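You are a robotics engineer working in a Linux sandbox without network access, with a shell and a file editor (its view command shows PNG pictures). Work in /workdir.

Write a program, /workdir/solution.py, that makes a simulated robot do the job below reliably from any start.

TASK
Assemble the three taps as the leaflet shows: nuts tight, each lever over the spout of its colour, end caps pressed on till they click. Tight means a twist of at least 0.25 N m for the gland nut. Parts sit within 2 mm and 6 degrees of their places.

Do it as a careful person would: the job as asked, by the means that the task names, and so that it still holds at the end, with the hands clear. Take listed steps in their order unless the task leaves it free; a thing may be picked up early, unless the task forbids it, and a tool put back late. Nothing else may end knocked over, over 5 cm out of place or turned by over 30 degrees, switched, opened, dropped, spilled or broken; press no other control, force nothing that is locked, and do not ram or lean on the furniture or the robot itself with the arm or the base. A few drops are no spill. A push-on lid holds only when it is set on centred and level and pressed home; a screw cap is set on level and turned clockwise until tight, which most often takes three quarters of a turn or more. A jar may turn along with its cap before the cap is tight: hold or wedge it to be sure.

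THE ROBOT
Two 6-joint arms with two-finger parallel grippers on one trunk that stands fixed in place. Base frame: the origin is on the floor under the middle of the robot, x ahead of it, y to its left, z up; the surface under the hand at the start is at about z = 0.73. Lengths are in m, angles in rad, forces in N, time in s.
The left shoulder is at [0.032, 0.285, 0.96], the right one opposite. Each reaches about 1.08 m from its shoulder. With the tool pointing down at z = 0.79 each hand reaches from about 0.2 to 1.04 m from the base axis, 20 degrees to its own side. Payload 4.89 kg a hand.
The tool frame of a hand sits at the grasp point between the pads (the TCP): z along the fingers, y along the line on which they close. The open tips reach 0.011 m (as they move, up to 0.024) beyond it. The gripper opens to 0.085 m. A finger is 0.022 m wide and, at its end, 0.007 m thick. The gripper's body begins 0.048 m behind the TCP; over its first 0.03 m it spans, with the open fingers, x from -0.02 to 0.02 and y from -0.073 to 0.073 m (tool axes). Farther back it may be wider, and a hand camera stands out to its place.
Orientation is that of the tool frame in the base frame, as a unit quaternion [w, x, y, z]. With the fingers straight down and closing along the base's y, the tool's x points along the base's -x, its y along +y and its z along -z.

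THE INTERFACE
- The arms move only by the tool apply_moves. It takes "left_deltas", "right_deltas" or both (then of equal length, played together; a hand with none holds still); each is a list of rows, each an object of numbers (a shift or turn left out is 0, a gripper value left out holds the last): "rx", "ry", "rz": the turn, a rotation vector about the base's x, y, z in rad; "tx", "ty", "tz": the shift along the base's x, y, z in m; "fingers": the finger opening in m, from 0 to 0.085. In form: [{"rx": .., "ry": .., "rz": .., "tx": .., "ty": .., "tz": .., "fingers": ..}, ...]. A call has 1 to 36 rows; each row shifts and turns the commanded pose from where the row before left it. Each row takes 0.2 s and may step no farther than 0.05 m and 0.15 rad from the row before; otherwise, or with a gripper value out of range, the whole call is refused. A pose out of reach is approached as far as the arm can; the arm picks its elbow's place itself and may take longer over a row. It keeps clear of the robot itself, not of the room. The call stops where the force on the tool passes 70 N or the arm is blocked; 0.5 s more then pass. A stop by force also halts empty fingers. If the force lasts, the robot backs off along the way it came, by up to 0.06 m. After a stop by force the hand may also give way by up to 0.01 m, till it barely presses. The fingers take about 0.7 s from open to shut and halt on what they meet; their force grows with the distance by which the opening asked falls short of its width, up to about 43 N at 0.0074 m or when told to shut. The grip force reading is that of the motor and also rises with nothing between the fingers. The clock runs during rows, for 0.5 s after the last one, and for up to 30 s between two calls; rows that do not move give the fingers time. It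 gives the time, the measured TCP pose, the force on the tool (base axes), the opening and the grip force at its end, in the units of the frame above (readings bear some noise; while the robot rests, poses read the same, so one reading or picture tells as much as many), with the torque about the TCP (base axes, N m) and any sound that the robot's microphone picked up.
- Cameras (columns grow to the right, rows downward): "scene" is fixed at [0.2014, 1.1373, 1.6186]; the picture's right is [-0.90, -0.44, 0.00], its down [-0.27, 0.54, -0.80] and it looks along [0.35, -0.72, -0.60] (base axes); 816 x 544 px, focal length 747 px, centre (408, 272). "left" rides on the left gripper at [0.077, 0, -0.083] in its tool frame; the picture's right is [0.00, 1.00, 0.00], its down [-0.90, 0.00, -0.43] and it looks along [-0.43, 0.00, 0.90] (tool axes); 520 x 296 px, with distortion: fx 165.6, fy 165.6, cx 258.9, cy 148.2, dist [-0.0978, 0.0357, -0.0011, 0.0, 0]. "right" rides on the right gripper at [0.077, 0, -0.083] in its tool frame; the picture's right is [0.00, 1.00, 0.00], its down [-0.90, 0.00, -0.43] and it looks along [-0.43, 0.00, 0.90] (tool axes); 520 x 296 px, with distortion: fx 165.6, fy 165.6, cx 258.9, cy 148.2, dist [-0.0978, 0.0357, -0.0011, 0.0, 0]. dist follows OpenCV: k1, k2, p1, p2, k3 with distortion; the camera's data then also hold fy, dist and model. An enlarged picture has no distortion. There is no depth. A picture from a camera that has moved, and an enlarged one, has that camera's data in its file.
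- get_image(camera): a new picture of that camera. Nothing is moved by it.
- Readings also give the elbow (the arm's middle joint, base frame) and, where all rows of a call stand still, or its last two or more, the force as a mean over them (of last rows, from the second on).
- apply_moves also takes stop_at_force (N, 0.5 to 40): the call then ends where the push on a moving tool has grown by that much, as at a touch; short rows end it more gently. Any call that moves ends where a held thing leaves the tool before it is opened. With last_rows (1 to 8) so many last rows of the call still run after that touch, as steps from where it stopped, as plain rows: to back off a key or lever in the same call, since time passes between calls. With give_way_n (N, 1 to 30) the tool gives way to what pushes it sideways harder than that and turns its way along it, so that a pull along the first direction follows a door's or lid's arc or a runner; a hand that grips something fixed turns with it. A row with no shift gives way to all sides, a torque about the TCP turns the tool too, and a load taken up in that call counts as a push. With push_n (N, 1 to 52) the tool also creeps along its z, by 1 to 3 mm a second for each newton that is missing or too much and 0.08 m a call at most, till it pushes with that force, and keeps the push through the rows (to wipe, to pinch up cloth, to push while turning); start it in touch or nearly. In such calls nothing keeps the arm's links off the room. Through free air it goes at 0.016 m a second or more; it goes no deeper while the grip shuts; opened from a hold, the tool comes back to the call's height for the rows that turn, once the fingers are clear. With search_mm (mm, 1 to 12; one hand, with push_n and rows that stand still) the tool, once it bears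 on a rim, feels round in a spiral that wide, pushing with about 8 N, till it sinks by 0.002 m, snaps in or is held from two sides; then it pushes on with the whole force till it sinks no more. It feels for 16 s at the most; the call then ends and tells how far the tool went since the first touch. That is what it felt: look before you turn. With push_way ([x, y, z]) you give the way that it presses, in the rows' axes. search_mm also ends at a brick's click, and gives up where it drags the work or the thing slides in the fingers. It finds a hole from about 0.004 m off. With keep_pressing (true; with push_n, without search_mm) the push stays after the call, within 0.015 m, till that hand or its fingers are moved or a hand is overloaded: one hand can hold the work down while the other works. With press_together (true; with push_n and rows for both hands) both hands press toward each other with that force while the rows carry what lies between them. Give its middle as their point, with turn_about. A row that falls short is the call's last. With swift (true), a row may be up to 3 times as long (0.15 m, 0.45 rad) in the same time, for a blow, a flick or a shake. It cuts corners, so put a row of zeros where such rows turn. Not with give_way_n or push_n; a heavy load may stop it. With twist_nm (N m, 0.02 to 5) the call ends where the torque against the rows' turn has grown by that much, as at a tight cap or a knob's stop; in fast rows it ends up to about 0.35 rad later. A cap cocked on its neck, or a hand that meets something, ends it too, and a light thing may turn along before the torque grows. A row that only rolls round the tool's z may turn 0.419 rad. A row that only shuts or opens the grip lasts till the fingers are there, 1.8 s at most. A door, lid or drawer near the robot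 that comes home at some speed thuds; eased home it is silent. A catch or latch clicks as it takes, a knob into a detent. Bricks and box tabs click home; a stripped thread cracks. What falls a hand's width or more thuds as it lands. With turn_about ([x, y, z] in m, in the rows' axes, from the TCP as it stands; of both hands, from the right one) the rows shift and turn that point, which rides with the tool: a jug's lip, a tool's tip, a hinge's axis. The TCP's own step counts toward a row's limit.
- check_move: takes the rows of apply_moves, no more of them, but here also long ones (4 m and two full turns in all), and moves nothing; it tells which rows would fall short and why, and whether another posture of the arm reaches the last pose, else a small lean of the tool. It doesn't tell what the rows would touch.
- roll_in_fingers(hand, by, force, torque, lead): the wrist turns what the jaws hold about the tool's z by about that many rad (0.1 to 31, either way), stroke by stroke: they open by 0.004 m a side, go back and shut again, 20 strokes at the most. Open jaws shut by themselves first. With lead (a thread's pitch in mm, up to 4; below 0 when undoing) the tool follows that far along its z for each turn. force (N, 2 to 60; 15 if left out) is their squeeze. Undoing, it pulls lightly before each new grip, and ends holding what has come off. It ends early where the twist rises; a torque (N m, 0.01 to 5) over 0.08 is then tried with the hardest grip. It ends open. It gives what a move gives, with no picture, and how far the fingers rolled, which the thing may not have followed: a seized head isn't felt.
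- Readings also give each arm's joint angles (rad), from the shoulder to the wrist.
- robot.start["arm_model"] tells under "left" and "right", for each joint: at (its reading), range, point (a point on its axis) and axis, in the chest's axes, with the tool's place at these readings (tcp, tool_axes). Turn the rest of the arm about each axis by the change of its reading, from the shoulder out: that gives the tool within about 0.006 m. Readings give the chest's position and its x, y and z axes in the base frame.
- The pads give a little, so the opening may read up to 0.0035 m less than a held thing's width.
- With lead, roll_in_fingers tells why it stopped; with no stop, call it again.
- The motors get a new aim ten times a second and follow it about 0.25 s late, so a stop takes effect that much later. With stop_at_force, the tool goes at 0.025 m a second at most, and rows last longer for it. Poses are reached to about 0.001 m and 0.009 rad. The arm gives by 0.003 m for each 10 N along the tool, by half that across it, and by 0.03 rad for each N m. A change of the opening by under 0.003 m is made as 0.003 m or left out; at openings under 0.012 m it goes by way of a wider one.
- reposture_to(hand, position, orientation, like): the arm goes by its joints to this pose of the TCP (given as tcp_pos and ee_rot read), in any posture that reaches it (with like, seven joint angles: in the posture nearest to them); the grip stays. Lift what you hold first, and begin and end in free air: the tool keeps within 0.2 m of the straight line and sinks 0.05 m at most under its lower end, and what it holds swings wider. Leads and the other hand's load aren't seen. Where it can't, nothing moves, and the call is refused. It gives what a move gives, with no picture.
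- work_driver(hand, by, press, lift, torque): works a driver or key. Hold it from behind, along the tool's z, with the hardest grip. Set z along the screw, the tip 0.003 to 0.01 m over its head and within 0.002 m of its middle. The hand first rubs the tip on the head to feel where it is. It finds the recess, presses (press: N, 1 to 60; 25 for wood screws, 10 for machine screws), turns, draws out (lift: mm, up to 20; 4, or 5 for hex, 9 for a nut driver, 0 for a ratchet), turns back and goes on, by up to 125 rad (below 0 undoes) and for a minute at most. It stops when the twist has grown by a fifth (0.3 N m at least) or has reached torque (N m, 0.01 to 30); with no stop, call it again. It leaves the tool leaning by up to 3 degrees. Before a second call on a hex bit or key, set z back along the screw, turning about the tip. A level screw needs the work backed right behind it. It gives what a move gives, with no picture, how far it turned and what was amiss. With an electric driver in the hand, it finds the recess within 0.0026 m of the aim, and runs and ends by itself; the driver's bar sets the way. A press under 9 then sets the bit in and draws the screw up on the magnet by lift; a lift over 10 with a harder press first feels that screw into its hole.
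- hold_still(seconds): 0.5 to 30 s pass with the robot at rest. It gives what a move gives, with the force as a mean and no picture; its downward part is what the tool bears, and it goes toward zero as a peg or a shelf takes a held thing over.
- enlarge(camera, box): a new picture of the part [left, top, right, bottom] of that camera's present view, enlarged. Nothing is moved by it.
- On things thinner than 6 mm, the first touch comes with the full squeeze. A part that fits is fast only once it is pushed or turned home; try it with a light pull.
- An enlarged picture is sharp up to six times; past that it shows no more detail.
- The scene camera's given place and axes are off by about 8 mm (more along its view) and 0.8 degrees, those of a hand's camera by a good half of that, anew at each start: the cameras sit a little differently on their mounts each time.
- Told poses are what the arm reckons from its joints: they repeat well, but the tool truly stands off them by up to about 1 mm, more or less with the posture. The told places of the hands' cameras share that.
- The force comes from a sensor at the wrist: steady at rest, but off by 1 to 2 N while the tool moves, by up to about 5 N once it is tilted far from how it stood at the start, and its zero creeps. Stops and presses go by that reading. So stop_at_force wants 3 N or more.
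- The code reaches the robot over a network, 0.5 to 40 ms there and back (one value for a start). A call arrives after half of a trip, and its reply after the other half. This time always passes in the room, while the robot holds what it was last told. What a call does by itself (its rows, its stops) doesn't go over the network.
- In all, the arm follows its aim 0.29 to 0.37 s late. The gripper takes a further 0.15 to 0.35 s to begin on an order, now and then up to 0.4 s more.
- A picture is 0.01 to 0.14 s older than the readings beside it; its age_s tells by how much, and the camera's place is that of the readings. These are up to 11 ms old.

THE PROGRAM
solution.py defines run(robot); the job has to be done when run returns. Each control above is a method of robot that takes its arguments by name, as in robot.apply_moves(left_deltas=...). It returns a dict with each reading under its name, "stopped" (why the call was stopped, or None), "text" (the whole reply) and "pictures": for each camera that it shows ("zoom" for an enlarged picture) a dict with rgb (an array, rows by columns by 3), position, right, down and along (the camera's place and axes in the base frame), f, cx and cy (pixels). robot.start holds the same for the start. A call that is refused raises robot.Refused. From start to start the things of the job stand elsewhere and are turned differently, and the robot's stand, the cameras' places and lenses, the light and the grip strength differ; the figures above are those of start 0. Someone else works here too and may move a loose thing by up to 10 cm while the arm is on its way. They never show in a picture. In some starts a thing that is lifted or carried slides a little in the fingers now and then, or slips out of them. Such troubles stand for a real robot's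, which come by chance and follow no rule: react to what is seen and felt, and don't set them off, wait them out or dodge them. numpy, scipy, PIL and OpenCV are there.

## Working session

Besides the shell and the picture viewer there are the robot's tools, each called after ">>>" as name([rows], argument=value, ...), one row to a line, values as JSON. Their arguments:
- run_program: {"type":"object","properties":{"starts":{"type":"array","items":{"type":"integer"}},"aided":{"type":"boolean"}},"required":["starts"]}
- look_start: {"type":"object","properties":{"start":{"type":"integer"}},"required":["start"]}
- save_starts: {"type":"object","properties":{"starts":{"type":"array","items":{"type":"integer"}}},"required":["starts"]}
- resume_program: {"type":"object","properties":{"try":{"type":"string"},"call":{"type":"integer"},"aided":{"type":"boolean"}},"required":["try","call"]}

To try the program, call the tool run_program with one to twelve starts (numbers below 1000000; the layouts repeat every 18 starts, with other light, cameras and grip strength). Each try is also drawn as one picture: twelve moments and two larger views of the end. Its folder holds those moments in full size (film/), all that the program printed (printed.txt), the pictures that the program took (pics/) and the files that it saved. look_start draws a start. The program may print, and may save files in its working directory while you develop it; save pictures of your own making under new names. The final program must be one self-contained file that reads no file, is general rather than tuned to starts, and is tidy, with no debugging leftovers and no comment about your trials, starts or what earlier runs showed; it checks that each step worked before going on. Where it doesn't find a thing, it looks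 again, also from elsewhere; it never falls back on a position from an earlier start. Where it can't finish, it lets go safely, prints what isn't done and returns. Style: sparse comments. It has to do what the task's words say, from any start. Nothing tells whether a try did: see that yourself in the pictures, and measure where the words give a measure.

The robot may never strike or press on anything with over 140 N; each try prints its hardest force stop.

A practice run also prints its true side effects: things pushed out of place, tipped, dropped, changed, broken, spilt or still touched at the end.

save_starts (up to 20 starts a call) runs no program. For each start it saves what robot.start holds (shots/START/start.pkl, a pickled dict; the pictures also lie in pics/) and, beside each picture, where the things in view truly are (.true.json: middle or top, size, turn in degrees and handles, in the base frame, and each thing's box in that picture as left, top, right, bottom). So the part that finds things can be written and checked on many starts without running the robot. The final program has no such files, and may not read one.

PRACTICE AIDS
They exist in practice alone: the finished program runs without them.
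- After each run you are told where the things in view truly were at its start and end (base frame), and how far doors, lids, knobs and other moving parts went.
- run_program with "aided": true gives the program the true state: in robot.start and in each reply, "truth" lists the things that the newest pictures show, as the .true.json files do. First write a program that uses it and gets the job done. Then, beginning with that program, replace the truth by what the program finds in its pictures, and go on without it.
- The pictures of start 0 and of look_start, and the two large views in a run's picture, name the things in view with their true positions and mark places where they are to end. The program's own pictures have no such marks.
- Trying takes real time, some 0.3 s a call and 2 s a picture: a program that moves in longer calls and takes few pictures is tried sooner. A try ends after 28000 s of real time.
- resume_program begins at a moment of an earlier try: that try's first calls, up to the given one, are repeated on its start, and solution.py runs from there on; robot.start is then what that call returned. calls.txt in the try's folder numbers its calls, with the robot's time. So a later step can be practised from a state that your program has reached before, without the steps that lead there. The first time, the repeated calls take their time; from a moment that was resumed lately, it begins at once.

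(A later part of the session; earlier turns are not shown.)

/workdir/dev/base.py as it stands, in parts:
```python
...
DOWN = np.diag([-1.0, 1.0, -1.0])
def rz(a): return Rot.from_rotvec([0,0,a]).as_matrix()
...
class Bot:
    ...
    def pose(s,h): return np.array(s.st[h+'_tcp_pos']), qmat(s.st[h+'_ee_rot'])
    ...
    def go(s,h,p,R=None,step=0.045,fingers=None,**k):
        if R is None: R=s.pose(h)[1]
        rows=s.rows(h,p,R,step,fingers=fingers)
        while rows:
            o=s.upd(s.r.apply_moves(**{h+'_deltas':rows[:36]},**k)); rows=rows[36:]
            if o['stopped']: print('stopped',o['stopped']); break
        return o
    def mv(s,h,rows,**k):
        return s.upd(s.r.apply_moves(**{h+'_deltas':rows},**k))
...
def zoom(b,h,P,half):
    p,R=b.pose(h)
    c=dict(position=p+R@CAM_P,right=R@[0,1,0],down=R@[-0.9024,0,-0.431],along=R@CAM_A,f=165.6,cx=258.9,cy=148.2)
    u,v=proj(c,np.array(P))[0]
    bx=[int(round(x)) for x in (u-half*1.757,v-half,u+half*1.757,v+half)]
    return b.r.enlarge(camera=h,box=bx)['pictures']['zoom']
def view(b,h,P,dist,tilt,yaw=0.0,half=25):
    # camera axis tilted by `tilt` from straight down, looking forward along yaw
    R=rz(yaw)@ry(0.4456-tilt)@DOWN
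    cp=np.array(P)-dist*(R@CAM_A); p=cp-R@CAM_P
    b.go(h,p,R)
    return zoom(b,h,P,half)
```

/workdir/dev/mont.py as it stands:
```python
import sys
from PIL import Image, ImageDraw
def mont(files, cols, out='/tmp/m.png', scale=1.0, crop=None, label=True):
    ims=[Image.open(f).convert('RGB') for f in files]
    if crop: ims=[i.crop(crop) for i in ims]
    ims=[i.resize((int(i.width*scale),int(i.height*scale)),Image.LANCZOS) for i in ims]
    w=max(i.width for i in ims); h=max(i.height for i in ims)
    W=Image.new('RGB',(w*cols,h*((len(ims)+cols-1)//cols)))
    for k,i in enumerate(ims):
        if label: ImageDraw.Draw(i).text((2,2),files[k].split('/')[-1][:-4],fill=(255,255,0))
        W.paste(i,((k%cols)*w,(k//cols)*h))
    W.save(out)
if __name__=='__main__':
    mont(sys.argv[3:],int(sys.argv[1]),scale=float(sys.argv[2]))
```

View /tmp/m.png

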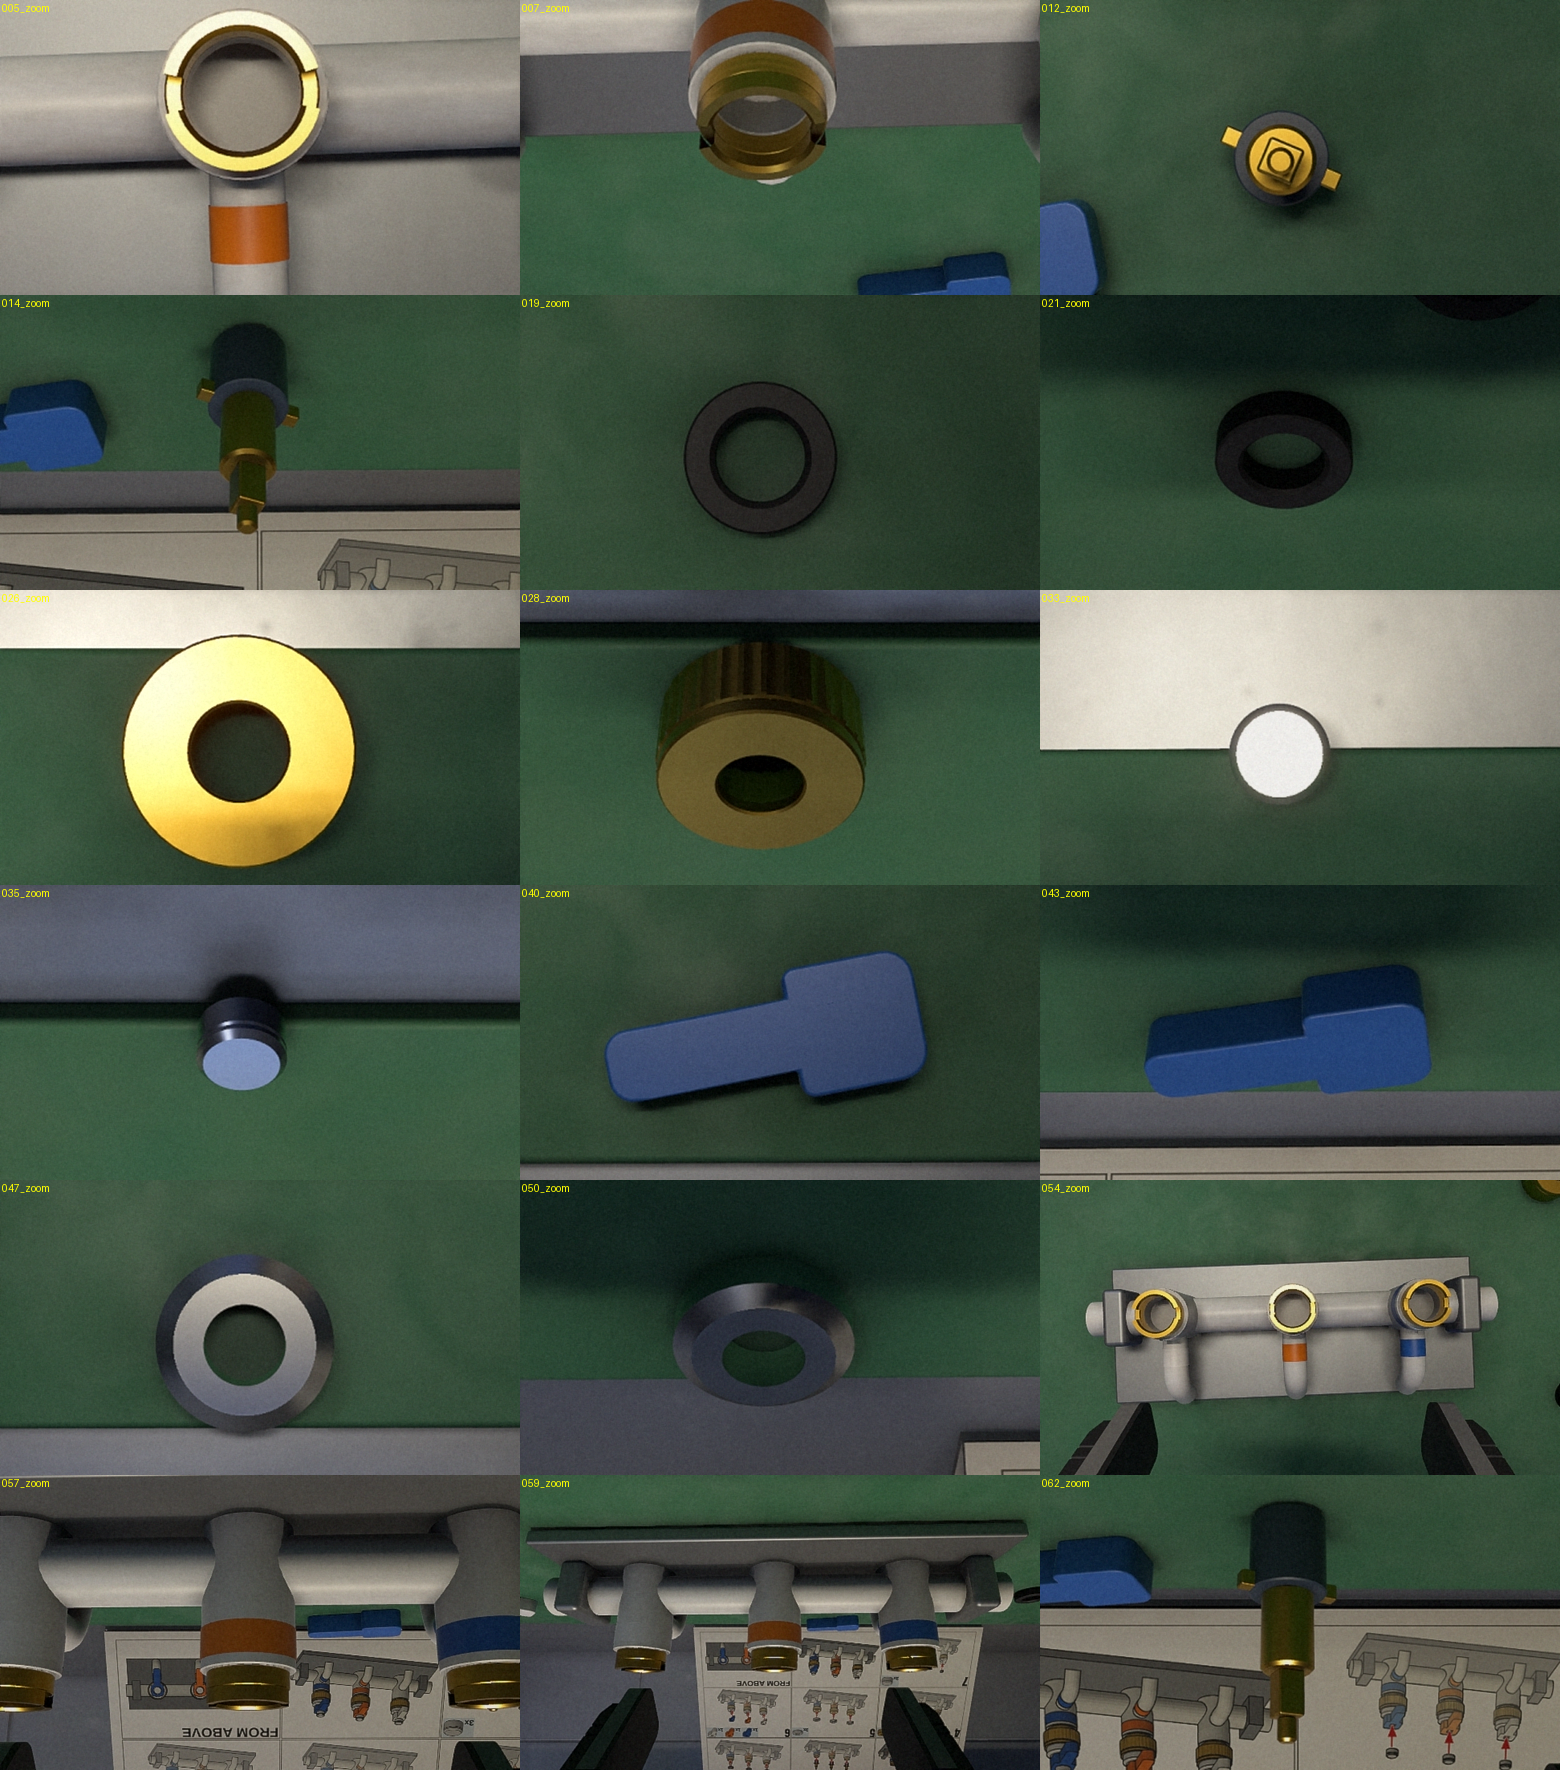

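```bash
cd /workdir; cat dev/base.py > solution.py; cat >> solution.py <<'EOF'
def run(robot):
    b=Bot(robot)
    b.go('right',[0.5,-0.4,1.05])
    C=np.array([0.622,0.300,0.826])
    for yaw in (0,-1.2,-2.4,-1.2,0,1.2,2.4,1.2):
        b.go('left',[C[0],C[1],0.95],rz(yaw)@DOWN)
        if b.st['clock']>0:
            zoom(b,'left',C,25)
    b.go('left',[C[0],C[1],0.95],DOWN)
    for dy in (-0.09,0.09):
        zoom(b,'left',C+[0,dy,0],28)
    for t,y in ((0,0),(0.9,0),(0.9,1.3),(0.9,-1.3),(1.3,0.5)):
        view(b,'left',C,0.2,t,y)
    b.go('left',[C[0],C[1],0.98],DOWN)
    for P in ([0.773,0.455,0.776],[0.702,0.556,0.742],[0.501,0.533,0.748],[0.481,0.396,0.743],[0.803,0.373,0.745],[0.81,0.131,0.743]):
        P=np.array(P)
        b.go('left',[P[0],P[1],0.95],DOWN)
        tall=P[2]>0.76
        b.go('left',[P[0]+0.06,P[1],0.86 if tall else 0.80],DOWN); zoom(b,'left',P,30)
        b.go('left',[P[0],P[1],0.86 if tall else 0.79],DOWN); zoom(b,'left',P,40 if tall else 30)
        b.go('left',[P[0],P[1],0.95],DOWN)
        if tall:
            for y in (0,0.8,-0.5): view(b,'left',P,0.2,1.15,y,33)
            b.go('left',[P[0],P[1],0.95],DOWN)
    b.go('left',[0.6,0.3,1.0],DOWN)
    for w in (0.085,0.06,0.042,0.028,0.016,0.0):
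        o=b.mv('left',[dict(fingers=w)]); print(w,o['left_opening'],o['left_gripper_force'])
        robot.enlarge(camera='left',box=[130,130,390,290])
    for p in ([0.94,0.10,0.87],[0.92,0.10,0.93],[0.90,0.10,0.93],[1.0,0.42,0.76]):
        rows=[dict(zip(('tx','ty','tz'),map(float,np.array(p)-b.pose('left')[0])))]
        o=robot.check_move(left_deltas=rows); print(p,o)
EOF
```

```text
(no output)
```

>>> run_program(starts=[2])

```text
start 2: the program ran to its end; ended at 104 s after 91 calls; force stops 0; side effects: none; picture: runs/004_start2/film.png
truly, at the start (base frame, m): tap bar middle [0.64, 0.301, 0.782], turned 92.0 degrees; tap cartridge middle [0.773, 0.455, 0.774], turned 67.0 degrees; sealing ring middle [0.702, 0.556, 0.742], turned 28.0 degrees; chrome collar middle [0.81, 0.131, 0.743], turned 177.0 degrees; white lever middle [0.718, 0.013, 0.745], turned -46.0 degrees; tap cartridge middle [0.785, 0.798, 0.774], turned -66.0 degrees; sealing ring middle [0.734, 0.785, 0.742], turned 151.0 degrees; chrome collar middle [0.828, -0.089, 0.743], turned -21.0 degrees; orange lever middle [0.682, -0.086, 0.745], turned 21.0 degrees; tap cartridge middle [0.707, 0.712, 0.774], turned -113.0 degrees; sealing ring middle [0.649, 0.591, 0.742], turned 59.0 degrees; chrome collar middle [0.608, -0.041, 0.743], turned -88.0 degrees; blue lever middle [0.803, 0.373, 0.745], turned 11.0 degrees; gland nut middle [0.537, 0.799, 0.748], turned -123.0 degrees; end cap middle [0.481, 0.396, 0.743], turned -136.0 degrees; gland nut middle [0.501, 0.533, 0.748], turned 122.0 degrees
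truly, at the end (base frame, m): tap bar middle [0.64, 0.301, 0.782], turned 92.0 degrees; tap cartridge middle [0.773, 0.455, 0.774], turned 67.0 degrees; sealing ring middle [0.702, 0.556, 0.742], turned 28.0 degrees; chrome collar middle [0.81, 0.131, 0.743], turned 177.0 degrees; white lever middle [0.718, 0.013, 0.745], turned -46.0 degrees; tap cartridge middle [0.785, 0.798, 0.774], turned -66.0 degrees; sealing ring middle [0.734, 0.785, 0.742], turned 151.0 degrees; chrome collar middle [0.828, -0.089, 0.743], turned -21.0 degrees; orange lever middle [0.682, -0.086, 0.745], turned 21.0 degrees; tap cartridge middle [0.707, 0.712, 0.774], turned -113.0 degrees; sealing ring middle [0.649, 0.591, 0.742], turned 59.0 degrees; chrome collar middle [0.608, -0.041, 0.743], turned -88.0 degrees; blue lever middle [0.803, 0.373, 0.745], turned 11.0 degrees; gland nut middle [0.537, 0.799, 0.748], turned -123.0 degrees; end cap middle [0.481, 0.396, 0.743], turned -136.0 degrees; gland nut middle [0.501, 0.533, 0.748], turned 122.0 degrees
0.085 0.0853 0.1
0.06 0.0603 0.1
0.042 0.0424 0.0
0.028 0.0284 0.0
0.016 0.0164 0.0
0.0 0.0 18.7
[0.94, 0.1, 0.87] {'stopped': None, 'text': 'left hand would fall short: row 1 (row 1: joint 3 at its end (1 is at the shoulder); short by 0.025 m and 0.0 rad; no clear posture reaches the last pose from here; it does with the tool turned by [0.0, -0.524, 0.0] rad about the base axes)', 'left hand would fall short': 'row 1 (row 1: joint 3 at its end (1 is at the shoulder); short by 0.025 m and 0.0 rad; no clear posture reaches the last pose from here; it does with the tool turned by [0.0, -0.524, 0.0] rad about the base axes)', 'pictures': {}}
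[0.92, 0.1, 0.93] {'stopped': None, 'text': 'left hand would fall short: row 1 (row 1: joint 3 at its end (1 is at the shoulder); short by 0.019 m and 0.0 rad; no clear posture reaches the last pose from here; it does with the tool turned by [0.0, -0.524, 0.0] rad about the base axes)', 'left hand would fall short': 'row 1 (row 1: joint 3 at its end (1 is at the shoulder); short by 0.019 m and 0.0 rad; no clear posture reaches the last pose from here; it does with the tool turned by [0.0, -0.524, 0.0] rad about the base axes)', 'pictures': {}}
[0.9, 0.1, 0.93] {'stopped': None, 'text': 'every row is in reach', 'every row is in reach': '', 'pictures': {}}
[1.0, 0.42, 0.76] {'stopped': None, 'text': 'left hand would fall short: row 1 (row 1: joint 3 at its end (1 is at the shoulder); short by 0.016 m and 0.0 rad; no clear posture reaches the last pose from here; it does with the tool turned by [0.367, -0.367, 0.0] rad about the base axes)', 'left hand would fall short': 'row 1 (row 1: joint 3 at its end (1 is at the shoulder); short by 0.016 m and 0.0 rad; no clear posture reaches the last pose from here; it does with the tool turned by [0.367, -0.367, 0.0] rad about the base axes)', 'pictures': {}}
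```

>>> save_starts(starts=[18,24,36,1002])

```text
shots/18: start.pkl, pics/000_scene.true.json, pics/000_right.true.json, pics/000_left.true.json
shots/24: start.pkl, pics/000_scene.true.json, pics/000_right.true.json, pics/000_left.true.json
shots/36: start.pkl, pics/000_scene.true.json, pics/000_right.true.json, pics/000_left.true.json
shots/1002: start.pkl, pics/000_scene.true.json, pics/000_right.true.json, pics/000_left.true.json
```

```bash
cd /workdir; python3 -c "
import json,pickle
for s in (0,18,36,6,24,12,1002):
    T=json.load(open(f'shots/{s}/pics/000_scene.true.json'))['things']
    d=pickle.load(open(f'shots/{s}/start.pkl','rb'))
    print(s,[(t['centre'],t['yaw']) for t in T[:3]],d['left_tcp_pos'],d['pictures']['scene']['position'],{k:d['pictures']['left'][k] for k in ('f','cx','cy','dist')},d['pictures']['left']['rgb'].shape, d['pictures']['left']['position']-d['left_tcp_pos'],d['pictures']['left']['along'])
for s in range(18):
    d=pickle.load(open(f'shots/{s}/start.pkl','rb'))
    print(s,[ (d['pictures'][h]['f'],d['pictures'][h]['rgb'].shape[:2], (d['pictures'][h]['position']-d[h+'_tcp_pos']).round(4).tolist()) for h in ('left','right')], d['left_ee_rot'], d['arm_model']['left']['point'][0],d['chest position'],d['left_tcp_pos'],d['right_tcp_pos'])
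"; python3 dev/mont.py 4 0.8 $(ls runs/004_start2/pics/*zoom*.png | tail -n +16)
```

```text
0 [([0.739, 0.136, 0.782], -70.0), ([0.778, 0.352, 0.774], 159.0), ([0.889, 0.269, 0.742], 49.0)] [0.5284, 0.1863, 1.0562] [0.2014 1.1373 1.6186] {'f': 165.6, 'cx': 258.9, 'cy': 148.2, 'dist': array([-0.0978,  0.0357, -0.0011,  0.    ,  0.    ])} (296, 520, 3) [-0.0772  0.0014  0.0828] [ 4.309e-01  2.000e-04 -9.024e-01]
18 [([0.739, 0.136, 0.782], -70.0), ([0.778, 0.352, 0.774], 159.0), ([0.889, 0.269, 0.742], 49.0)] [0.6274, 0.2332, 1.0609] [0.2529 0.7756 1.4961] {'f': 165.6, 'cx': 258.9, 'cy': 148.2, 'dist': array([-0.0978,  0.0357, -0.0011,  0.    ,  0.    ])} (296, 520, 3) [-0.0773  0.0015  0.0828] [ 4.316e-01  6.000e-04 -9.021e-01]
36 [([0.739, 0.136, 0.782], -70.0), ([0.778, 0.352, 0.774], 159.0), ([0.889, 0.269, 0.742], 49.0)] [0.5218, 0.2046, 1.0209] [0.4277 0.6074 1.7315] {'f': 165.6, 'cx': 258.9, 'cy': 148.2, 'dist': array([-0.0978,  0.0357, -0.0011,  0.    ,  0.    ])} (296, 520, 3) [-0.0772  0.0006  0.083 ] [ 4.309e-01 -7.000e-04 -9.024e-01]
6 [([0.849, 0.084, 0.782], -3.0), ([0.823, 0.355, 0.774], -17.0), ([0.978, 0.402, 0.742], -148.0)] [0.5471, 0.2449, 1.0289] [0.5127 0.9444 1.4193] {'f': 165.6, 'cx': 258.9, 'cy': 148.2, 'dist': array([-0.0978,  0.0357, -0.0011,  0.    ,  0.    ])} (296, 520, 3) [-0.0756 -0.0002  0.0829] [ 0.4297 -0.0019 -0.9029]
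24 [([0.849, 0.084, 0.782], -3.0), ([0.823, 0.355, 0.774], -17.0), ([0.978, 0.402, 0.742], -148.0)] [0.5888, 0.229, 1.0552] [0.3023 0.8546 1.4011] {'f': 165.6, 'cx': 258.9, 'cy': 148.2, 'dist': array([-0.0978,  0.0357, -0.0011,  0.    ,  0.    ])} (296, 520, 3) [-0.0781  0.0005  0.0827] [ 4.287e-01  3.000e-04 -9.035e-01]
12 [([0.72, 0.165, 0.782], -90.0), ([0.818, 0.264, 0.774], 130.0), ([0.829, 0.36, 0.742], -105.0)] [0.568, 0.265, 1.0276] [0.3427 0.8115 1.4637] {'f': 165.6, 'cx': 258.9, 'cy': 148.2, 'dist': array([-0.0978,  0.0357, -0.0011,  0.    ,  0.    ])} (296, 520, 3) [-0.0758 -0.0004  0.0826] [ 4.294e-01 -3.000e-04 -9.032e-01]
1002 [([0.72, 0.165, 0.782], -90.0), ([0.818, 0.264, 0.774], 130.0), ([0.829, 0.36, 0.742], -105.0)] [0.5751, 0.2041, 1.0671] [ 0.2483 -0.3722  1.667 ] {'f': 165.6, 'cx': 258.9, 'cy': 148.2, 'dist': array([-0.0978,  0.0357, -0.0011,  0.    ,  0.    ])} (296, 520, 3) [-0.0762  0.001   0.0829] [ 4.299e-01  2.000e-04 -9.029e-01]
0 [(165.6, (296, 520), [-0.0772, 0.0014, 0.0828]), (165.6, (296, 520), [-0.0768, 0.0013, 0.0831])] [0.0, 0.0, 1.0, 0.0] [0.06, 0.42, 0.0] [0.0, -0.0, 0.96] [0.5284, 0.1863, 1.0562] [0.516, -0.2195, 1.1015]
1 [(165.6, (296, 520), [-0.0777, 0.0002, 0.0832]), (165.6, (296, 520), [-0.0777, 0.0009, 0.0829])] [-0.001, -0.001, 1.0, 0.0] [0.06, 0.42, 0.0] [-0.0, -0.0, 0.9601] [0.6432, 0.2554, 1.0957] [0.557, -0.3138, 1.0896]
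2 [(165.6, (296, 520), [-0.0756, 0.0002, 0.0829]), (165.6, (296, 520), [-0.0762, -0.0002, 0.0831])] [0.0, -0.001, 1.0, -0.001] [0.06, 0.42, 0.0] [-0.0001, 0.0001, 0.9599] [0.4904, 0.3931, 1.041] [0.5563, -0.0667, 1.0437]
3 [(165.6, (296, 520), [-0.0764, 0.001, 0.0826]), (165.6, (296, 520), [-0.0758, 0.0007, 0.083])] [0.0, 0.0, 1.0, 0.001] [0.06, 0.42, 0.0] [0.0001, -0.0, 0.9599] [0.5688, 0.3186, 1.0133] [0.5376, -0.1588, 1.0975]
4 [(165.6, (296, 520), [-0.0763, 0.0009, 0.0829]), (165.6, (296, 520), [-0.0761, 0.0009, 0.0831])] [-0.001, 0.0, 1.0, 0.0] [0.06, 0.42, 0.0] [0.0001, 0.0001, 0.96] [0.6602, 0.2857, 1.0728] [0.5862, -0.2409, 1.0235]
5 [(165.6, (296, 520), [-0.0761, -0.0007, 0.0828]), (165.6, (296, 520), [-0.0766, -0.001, 0.0829])] [0.0, 0.0, 1.0, 0.0] [0.06, 0.42, 0.0] [-0.0001, -0.0, 0.96] [0.5095, 0.2337, 1.044] [0.5466, -0.305, 1.0345]
6 [(165.6, (296, 520), [-0.0756, -0.0002, 0.0829]), (165.6, (296, 520), [-0.076, -0.0009, 0.0835])] [-0.001, 0.0, 1.0, -0.001] [0.06, 0.42, 0.0] [-0.0001, 0.0, 0.9601] [0.5471, 0.2449, 1.0289] [0.5925, -0.205, 1.0189]
7 [(165.6, (296, 520), [-0.0779, 0.0, 0.0825]), (165.6, (296, 520), [-0.0778, 0.0004, 0.0832])] [0.0, 0.0, 1.0, 0.0] [0.06, 0.42, 0.0] [0.0001, 0.0, 0.9599] [0.6322, 0.224, 1.075] [0.598, -0.2741, 1.0237]
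8 [(165.6, (296, 520), [-0.0754, 0.0001, 0.0827]), (165.6, (296, 520), [-0.0758, -0.0011, 0.0833])] [0.0, 0.0, 1.0, 0.0] [0.06, 0.42, 0.0] [0.0001, 0.0, 0.9602] [0.5589, 0.2469, 1.0505] [0.6176, -0.2069, 1.0835]
9 [(165.6, (296, 520), [-0.078, 0.0004, 0.083]), (165.6, (296, 520), [-0.0774, 0.0006, 0.0832])] [0.0, 0.0, 1.0, 0.0] [0.06, 0.42, 0.0] [-0.0001, -0.0, 0.9599] [0.6567, 0.3929, 1.0952] [0.5343, -0.1694, 1.0425]
10 [(165.6, (296, 520), [-0.0776, 0.0006, 0.0826]), (165.6, (296, 520), [-0.0773, 0.0012, 0.0832])] [0.0, -0.001, 1.0, 0.0] [0.06, 0.42, 0.0] [0.0, -0.0001, 0.9601] [0.6111, 0.2813, 1.0916] [0.5353, -0.1664, 1.0356]
11 [(165.6, (296, 520), [-0.0762, -0.0013, 0.0828]), (165.6, (296, 520), [-0.0768, -0.001, 0.0833])] [0.0, 0.0, 1.0, 0.0] [0.06, 0.42, 0.0] [0.0, -0.0001, 0.9601] [0.5741, 0.2362, 1.0848] [0.529, -0.186, 1.0563]
12 [(165.6, (296, 520), [-0.0758, -0.0004, 0.0826]), (165.6, (296, 520), [-0.0761, -0.0008, 0.0832])] [0.0, -0.001, 1.0, 0.0] [0.06, 0.42, 0.0] [0.0, 0.0002, 0.96] [0.568, 0.265, 1.0276] [0.6063, -0.345, 1.0297]
13 [(165.6, (296, 520), [-0.0775, -0.0016, 0.0825]), (165.6, (296, 520), [-0.0781, -0.0007, 0.0833])] [0.0, 0.0, 1.0, 0.0] [0.06, 0.42, 0.0] [-0.0, -0.0001, 0.9599] [0.6883, 0.3537, 1.0278] [0.5574, -0.2179, 1.0069]
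14 [(165.6, (296, 520), [-0.0772, 0.001, 0.0829]), (165.6, (296, 520), [-0.0764, 0.0007, 0.0834])] [0.0, 0.0, 1.0, 0.0] [0.06, 0.42, 0.0] [0.0, 0.0, 0.9599] [0.5064, 0.2407, 1.0802] [0.6521, -0.2496, 1.0899]
15 [(165.6, (296, 520), [-0.0774, 0.0008, 0.0831]), (165.6, (296, 520), [-0.0768, 0.001, 0.0833])] [0.0, 0.0, 1.0, 0.001] [0.06, 0.42, 0.0] [-0.0001, 0.0001, 0.9599] [0.6292, 0.2654, 1.0449] [0.6382, -0.253, 1.0801]
16 [(165.6, (296, 520), [-0.0775, -0.0009, 0.0827]), (165.6, (296, 520), [-0.0779, -0.0004, 0.0832])] [0.0, 0.0, 1.0, 0.0] [0.06, 0.42, 0.0] [-0.0, 0.0001, 0.96] [0.6402, 0.2358, 1.0568] [0.6263, -0.2307, 1.0378]
17 [(165.6, (296, 520), [-0.076, -0.0004, 0.083]), (165.6, (296, 520), [-0.0799, -0.0008, 0.0814])] [0.001, 0.0, 1.0, -0.001] [0.06, 0.42, 0.0] [-0.0, 0.0, 0.9599] [0.5657, 0.2287, 1.0585] [0.5145, -0.223, 0.999]
```

View /tmp/m.png

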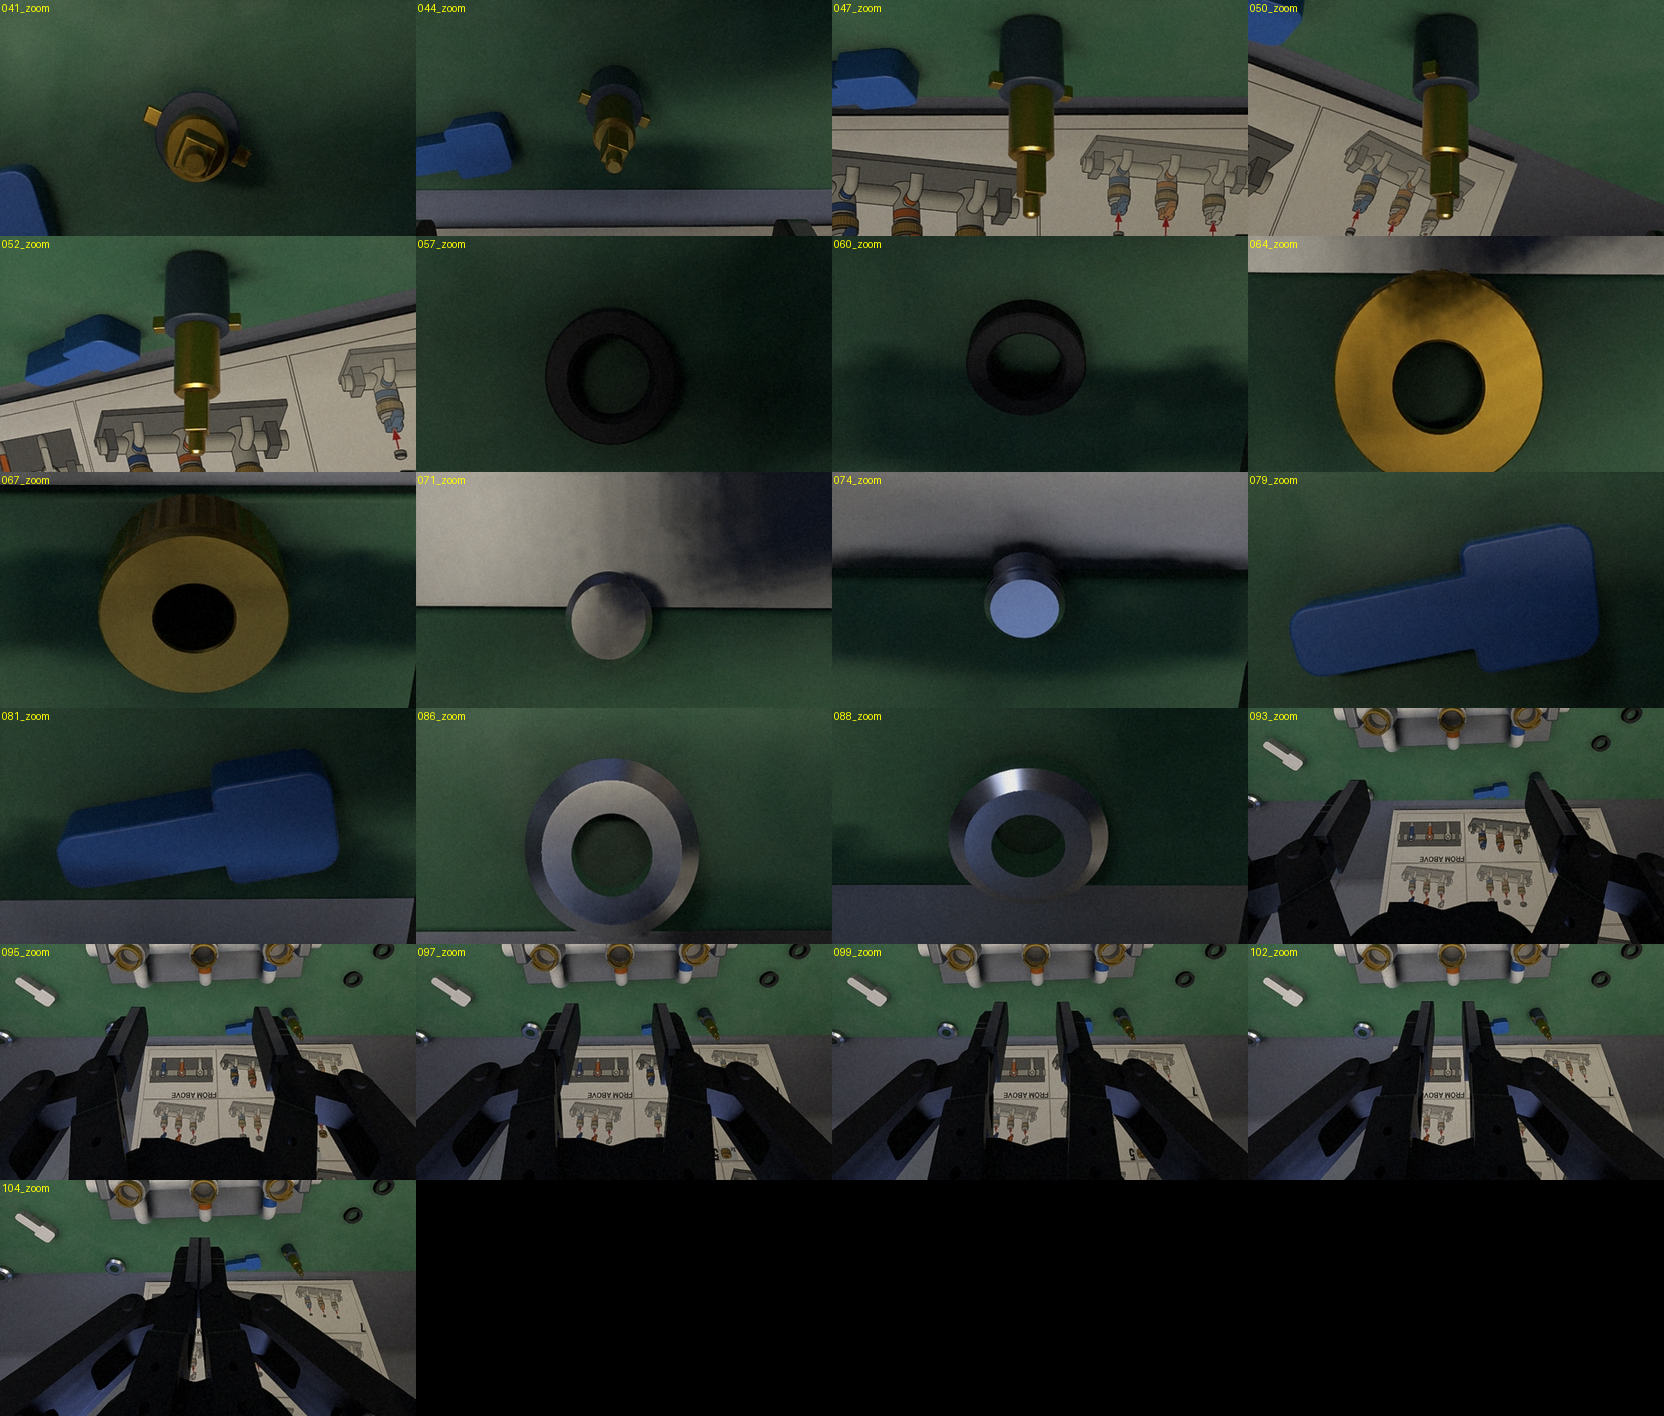

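```bash
cd /workdir; cat > dev/meas.py <<'EOF'
import json,glob,sys
import numpy as np, cv2
from PIL import Image
from scipy.spatial.transform import Rotation as Rot
from scipy.optimize import least_squares
def load(f):
    d=json.load(open(f[:-4]+'.json')); d['rgb']=np.array(Image.open(f).convert('RGB')); d['file']=f; return d
class V:
    def __init__(s,d):
        s.d=d; s.p0=np.array(d['position']); s.R0=Rot.from_matrix(np.array([d['right'],d['down'],d['along']]).T).as_matrix()
        s.im=cv2.GaussianBlur(d['rgb'].astype(np.float32),(0,0),0.8); s.set(np.zeros(6))
    def set(s,m):
        s.p=s.p0+s.R0@m[:3]; s.R=s.R0@Rot.from_rotvec(m[3:]).as_matrix()
    def proj(s,P):
        q=(P-s.p)@s.R; return q[...,:2]/q[...,2:]*s.d['f']+[s.d['cx']-.5,s.d['cy']-.5]
    def plane(s,uv,z):
        uv=np.atleast_2d(uv); d=np.c_[(uv-[s.d['cx']-.5,s.d['cy']-.5])/s.d['f'],np.ones(len(uv))]@s.R.T
        return s.p+d*((z-s.p[2])/d[:,2])[:,None]
    def samp(s,uv):
        uv=uv.astype(np.float32); return cv2.remap(s.im,uv[...,0],uv[...,1],cv2.INTER_LINEAR,borderMode=cv2.BORDER_REPLICATE)
    def prof(s,P,T,w):
        uv=s.proj(P); t=s.proj(P+1e-4*T)-uv; t/=np.linalg.norm(t,axis=1)[:,None]; n=t[:,::-1]*[1,-1]
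        o=np.arange(-w-1,w+2)
        a=sum(s.samp(uv[:,None]+o[None,:,None]*n[:,None]+k*t[:,None]) for k in (-2,0,2))/3
        return uv,n,np.linalg.norm(a[:,2:]-a[:,:-2],axis=2)/2
def circ(c,r,n=90):
    a=np.arange(n)*2*np.pi/n
    return np.array(c)+r*np.c_[np.cos(a),np.sin(a),0*a], np.c_[-np.sin(a),np.cos(a),0*a]
def overlay(v,pts,scale=2):
    im=cv2.resize(v.d['rgb'],None,fx=scale,fy=scale,interpolation=cv2.INTER_CUBIC); im=(255*(im/255.)**0.7).astype(np.uint8)
    for u in (v.proj(pts)+.5)*scale-.5: cv2.circle(im,(int(round(u[0])),int(round(u[1]))),0 if scale<2 else 1,(255,0,0),-1)
    return im
def sheet(ims,cols,out='/tmp/m.png'):
    h=max(i.shape[0] for i in ims); w=max(i.shape[1] for i in ims)
    W=np.zeros((h*((len(ims)+cols-1)//cols),w*cols,3),np.uint8)
    for k,i in enumerate(ims): W[k//cols*h:k//cols*h+i.shape[0],k%cols*w:k%cols*w+i.shape[1]]=i
    Image.fromarray(W).save(out)
EOF
cat > /tmp/a.py <<'EOF'
sys=__import__('sys'); sys.path.insert(0,'/workdir/dev')
from meas import *
fs=sorted(glob.glob('/workdir/runs/004_start2/pics/*zoom.png'))[:15]
vs=[V(load(f)) for f in fs]
C=np.array([0.622,0.300,0.826])
ims=[]
for k,v in enumerate(vs):
    c=C+([0.003,-0.09,0] if k==8 else [-0.003,0.09,0] if k==9 else 0)
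    ims.append(overlay(v,np.r_[circ(c,.0162)[0],circ(c,.0128)[0]],1)[:,100:420])
sheet(ims,5)
EOF
python3 /tmp/a.py
```

```text
(no output)
```

View /tmp/m.png

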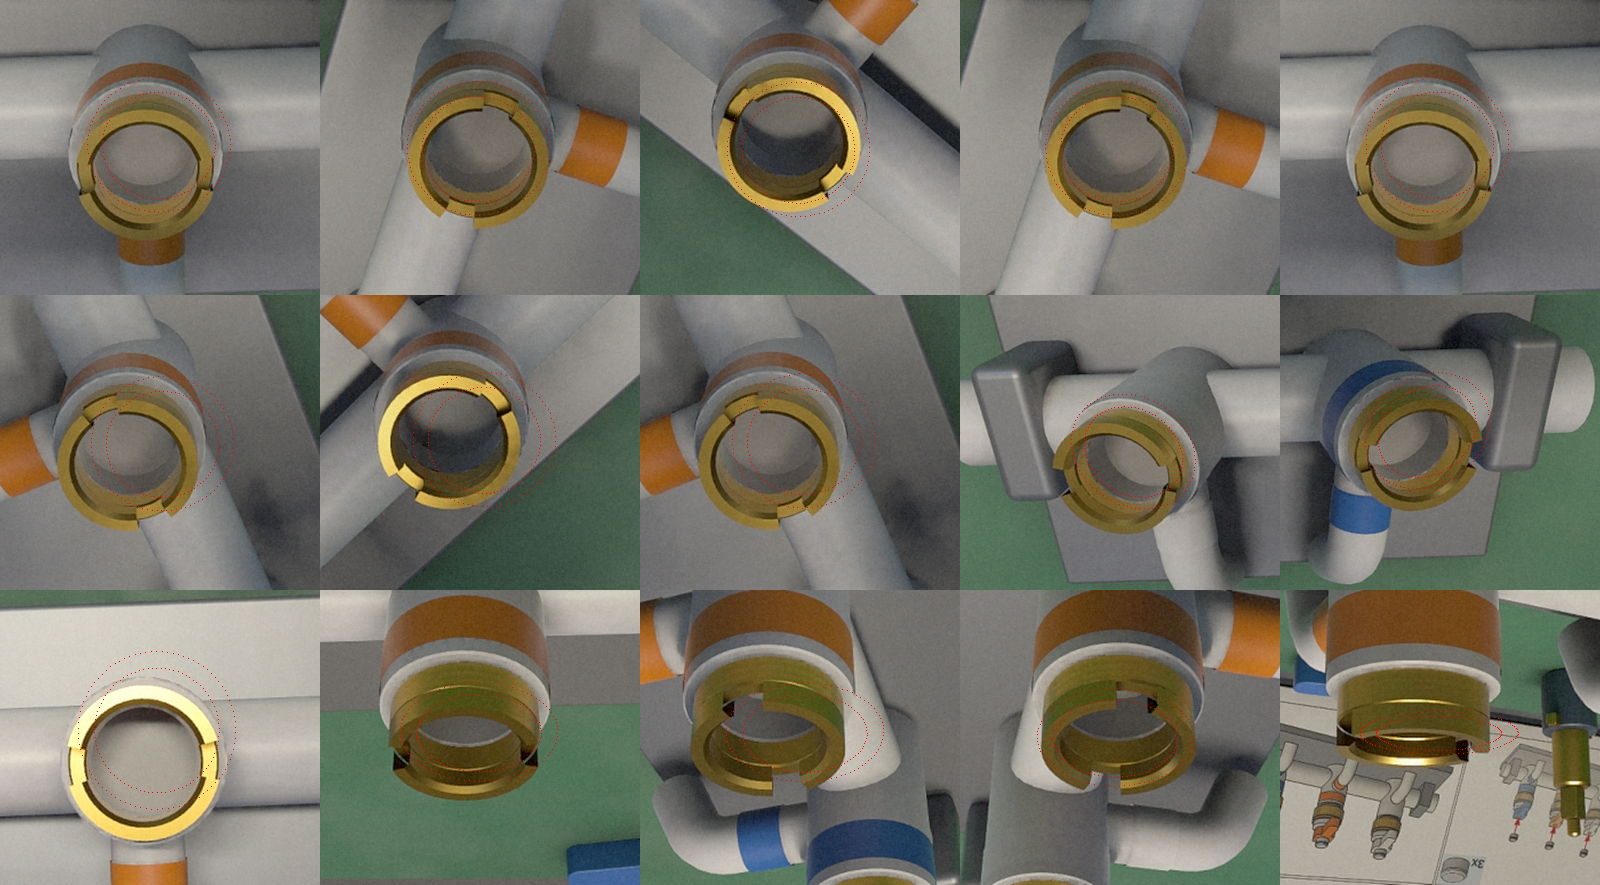

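```bash
cd /workdir; cat >> dev/meas.py <<'EOF'
def shift_search(v,P,T,rad):
    uv=v.proj(P); t=v.proj(P+1e-4*T)-uv; t/=np.linalg.norm(t,axis=1)[:,None]; n=t[:,::-1]*[1,-1]
    im=cv2.GaussianBlur(v.im,(0,0),1.0); pad=rad+300
    gx=np.pad(cv2.Sobel(im,-1,1,0)/8,((pad,pad),(pad,pad),(0,0))); gy=np.pad(cv2.Sobel(im,-1,0,1)/8,((pad,pad),(pad,pad),(0,0)))
    S=0
    for (u,w),(a,b) in zip(np.round(uv).astype(int)+pad,n):
        sl=np.s_[w-rad:w+rad+1,u-rad:u+rad+1]
        g=np.linalg.norm(a*gx[sl]+b*gy[sl],axis=2); h=np.linalg.norm(b*gx[sl]-a*gy[sl],axis=2)
        S=S+np.tanh(np.maximum(g-2*h,0)/6)
    j=np.unravel_index(S.argmax(),S.shape); return np.array([j[1]-rad,j[0]-rad]),S.max()/len(P)
def refine(vs,model,x,ws=(5,3,3,2,2),prior=None,show=False):
    x=np.array(x,float)
    for w in ws:
        obs=[]
        for k,v in enumerate(vs):
            P,T=model(x,k,v); uv,n,g=v.prof(P,T,w); j=g.argmax(1); ok=(j>0)&(j<2*w)&(g.max(1)>1.5)
            jj=np.clip(j,1,2*w-1); i=np.arange(len(j)); a,b,c=g[i,jj-1],g[i,jj],g[i,jj+1]
            d=jj-w+0.5*(a-c)/np.minimum(a-2*b+c,-1e-6)
            obs.append((uv+d[:,None]*n,n,ok))
        def res(y):
            r=[((v.proj(model(y,k,v)[0])-q)*n).sum(1)[ok] for k,(v,(q,n,ok)) in enumerate(zip(vs,obs))]
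            return np.concatenate(r+([prior(y)] if prior else []))
        o=least_squares(res,x,loss='cauchy',f_scale=0.5,x_scale='jac',diff_step=None); x=o.x
    print('median |res|',np.median(abs(o.fun)))
    return x
EOF
cat > /tmp/a.py <<'EOF'
sys=__import__('sys'); sys.path.insert(0,'/workdir/dev')
from meas import *
np.set_printoptions(precision=4,suppress=True,linewidth=150)
fs=sorted(glob.glob('/workdir/runs/004_start2/pics/*zoom.png'))[:14]
vs=[V(load(f)) for f in fs]
def cen(x,k): 
    s={8:1,9:-1}.get(k,0); return x[6:9]-s*x[10]*np.array([np.cos(x[9]),np.sin(x[9]),0])
def rim(c,ro,ri):
    a=[circ(c,r) for r in (ro,ri)]; P=np.r_[a[0][0],a[1][0]]; T=np.r_[a[0][1],a[1][1]]; ok=abs(T[:,0])<0.95
    return P[ok],T[ok]
x=np.r_[np.zeros(6),0.622,0.3,0.826,np.radians(92),0.09,0.016,0.0132]
tg=[]
for k,v in enumerate(vs):
    d,s=shift_search(v,*rim(cen(x,k),x[11],x[12]),60); tg.append(v.proj(cen(x,k))+d); print(k,d,round(s,2),end='; ')
def res(y):
    r=[]
    for k,v in enumerate(vs): v.set(y[:6]); r+=list(v.proj(cen(y,k))-tg[k])
    return np.r_[r,(y[11:]-x[11:])*1e4]
o=least_squares(res,x,loss='soft_l1',x_scale='jac'); x=o.x; print('\n',x,o.fun.round(1))
def model(y,k,v):
    v.set(y[:6]); return rim(cen(y,k),y[11],y[12])
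x=refine(vs,model,x); print(x*1000)
np.save('/tmp/mount4.npy',x[:6])
ims=[overlay(v,model(x,k,v)[0],1)[:,100:420] for k,v in enumerate(vs)]
for k,v in enumerate(vs):
    y=refine([v],lambda y,_,v: rim(cen(x,k)+v.R@y,x[11],x[12]),np.zeros(3),(3,2)); print(k,(y*1000).round(2))
sheet(ims,5)
EOF
python3 /tmp/a.py | grep -v median
```

```text
0 [-14  30] 0.83; 1 [ 0 14] 0.98; 2 [-10  -5] 0.99; 3 [-1 15] 0.98; 4 [-14  31] 0.84; 5 [-35  22] 0.95; 6 [-35   4] 0.98; 7 [-35  23] 0.94; 8 [-19  27] 0.83; 9 [-5 25] 0.76; 10 [-14  33] 1.0; 11 [-16 -34] 0.59; 12 [-37  17] 0.62; 13 [ 3 10] 0.69; 
 [ 0.006  -0.0411 -0.0384 -0.1572 -0.0033  0.0183  0.6269  0.3011  0.825   1.5898  0.1095  0.016   0.0132] [-0.5 -0.3  0.5  0.9 -0.1  2.6  0.8  0.1 -0.2 -1.5  0.2  0.7 -0.7 -0.3 -0.  -0.1 -0.  -0.4 -0.  -0.4  0.2 -0.   1.8 54.4 -0.6 -0.8 -0.5 -0.4  0.
  0. ]
[   6.6397  -12.7652  -16.3843  -46.4759  -10.0009   30.6818  626.5205  300.9803  824.6608 1575.2135   99.504    14.4639   13.2099]
0 [0.15 0.04 0.97]
1 [-0.01 -0.22  0.78]
2 [ 0.07 -0.06 -0.86]
3 [-0.19 -0.11  0.77]
4 [-0.01  0.22  0.69]
5 [-0.08 -0.3   0.73]
6 [ 0.03 -0.1   1.29]
7 [-0.03  0.07  0.77]
8 [ 0.35 -0.1  -0.54]
9 [ 0.49 -0.08  1.04]
10 [ 0.01 -0.01 -0.42]
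11 [-0.2  -0.01  1.1 ]
12 [0.01 0.06 0.65]
13 [ 0.05 -0.    1.03]
```

```bash
cd /workdir; cat > /tmp/a.py <<'EOF'
sys=__import__('sys'); sys.path.insert(0,'/workdir/dev')
from meas import *
np.set_printoptions(precision=2,suppress=True,linewidth=150)
fs=sorted(glob.glob('/workdir/runs/004_start2/pics/*zoom.png'))[:14]
vs=[V(load(f)) for f in fs]
def cen(x,k): 
    s={8:1,9:-1}.get(k,0); return x[6:9]-s*x[10]*np.array([np.cos(x[9]),np.sin(x[9]),0])
def rim(c,ro,ri):
    a=[circ(c,r) for r in (ro,ri)]; P=np.r_[a[0][0],a[1][0]]; T=np.r_[a[0][1],a[1][1]]; ok=abs(T[:,0])<0.95
    return P[ok],T[ok]
x=np.r_[np.zeros(6),0.622,0.3,0.826,np.radians(92),0.09,0.016,0.0132]
tg=[]
for k,v in enumerate(vs):
    d,s=shift_search(v,*rim(cen(x,k),x[11],x[12]),60); tg.append(v.proj(cen(x,k))+d)
pr=lambda y: y[:6]/np.r_[[.004]*3,[.008]*3]
def res(y):
    r=[]
    for k,v in enumerate(vs):
        v.set(y[:6])
        if k!=11: r+=list(v.proj(cen(y,k))-tg[k])
    return np.r_[r,(y[11:]-x[11:])*1e4,pr(y)]
o=least_squares(res,x,x_scale='jac'); x=o.x; print('\n',x*1000,o.fun.round(1))
def model(y,k,v):
    v.set(y[:6]); return rim(cen(y,k),y[11],y[12])
x=refine(vs,model,x,prior=pr,ws=(4,3,3,2,2,2)); print(x*1000)
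np.save('/tmp/mount4.npy',x[:6])
ims=[overlay(v,model(x,k,v)[0],1)[:,100:420] for k,v in enumerate(vs)]
for k,v in enumerate(vs):
    y=refine([v],lambda y,_,v: rim(cen(x,k)+v.R@y,x[11],x[12]),np.zeros(3),(3,2)); print(k,(y*1000).round(2))
c=cen(x,0)
def rzmap(vs,c,rs,zs,mask=None):
    M=np.zeros((len(zs),len(rs)))
    for v in vs:
      for i,z in enumerate(zs):
        for j,r in enumerate(rs):
            P,T=circ(c+[0,0,z],r,40); M[i,j]+=np.tanh(v.prof(P,T,0)[2]/6).mean()
    return M/len(vs)
rs=np.arange(.011,.0195,.0001); zs=np.arange(-.002,.0021,.0005)
M=rzmap([vs[i] for i in (0,1,2,5,6,10)],c,rs,zs)
for z,m in zip(zs,M): print(round(z*1000,1),[(round(rs[j]*1000,1),round(m[j],2)) for j in range(1,len(rs)-1) if m[j]>max(m[j-1],m[j+1],0.45)])
sheet(ims,5)
EOF
python3 /tmp/a.py | grep -v median | sed 's/np.float64//g'
```

```text
 [   3.23   -1.77   -4.16    4.2     4.55    7.01  626.34  301.15  825.39 1601.32   94.64   16.     13.2 ] [ 0.3 -0.   0.5  0.4  0.   1.1  1.4 -0.5  0.3 -1.   0.7  1.2 -0.4 -1.3  0.6  0.2 -0.6 -0.2 -0.6 -0.4  0.   0.2 -1.   0.1 -1.2  0.2  0.   0.   0.8
 -0.4 -1.   0.5  0.6  0.9]
[   5.61   -2.98   -7.04   -2.61   -7.1    26.08  626.41  301.04  825.42 1579.86   95.82   16.62   13.82]
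0 [ 0.06  0.07 -0.3 ]
1 [-0.07 -0.1  -0.09]
2 [ 0.05 -0.21 -0.15]
3 [-0.29  0.02 -0.13]
4 [-0.09  0.25 -0.51]
5 [-0.09 -0.31 -0.19]
6 [0.07 0.04 0.01]
7 [-0.05  0.05 -0.17]
8 [ 0.42  0.01 -0.81]
9 [ 0.13 -0.03  0.23]
10 [-0.04  0.02  0.4 ]
11 [-0.22 -0.08 -0.91]
12 [ 0.16  0.06 -0.25]
13 [ 0.11  0.05 -1.  ]
-2.0 [((12.8), (0.87)), ((13.9), (0.79)), ((16.7), (0.81)), ((17.7), (0.68))]
-1.5 [((12.6), (0.87)), ((13.9), (0.88)), ((16.6), (0.86))]
-1.0 [((12.6), (0.85)), ((13.9), (0.92)), ((16.7), (0.9))]
-0.5 [((12.6), (0.8)), ((14.0), (0.94)), ((16.7), (0.92))]
0.0 [((12.9), (0.72)), ((13.7), (0.93)), ((13.9), (0.93)), ((16.6), (0.92)), ((18.6), (0.46))]
0.5 [((11.8), (0.52)), ((13.7), (0.92)), ((16.6), (0.89))]
1.0 [((11.8), (0.52)), ((12.2), (0.54)), ((13.5), (0.91)), ((16.6), (0.83))]
1.5 [((11.5), (0.5)), ((13.4), (0.89)), ((16.4), (0.75))]
2.0 [((11.5), (0.49)), ((13.3), (0.85)), ((16.3), (0.68)), ((17.4), (0.57))]
```

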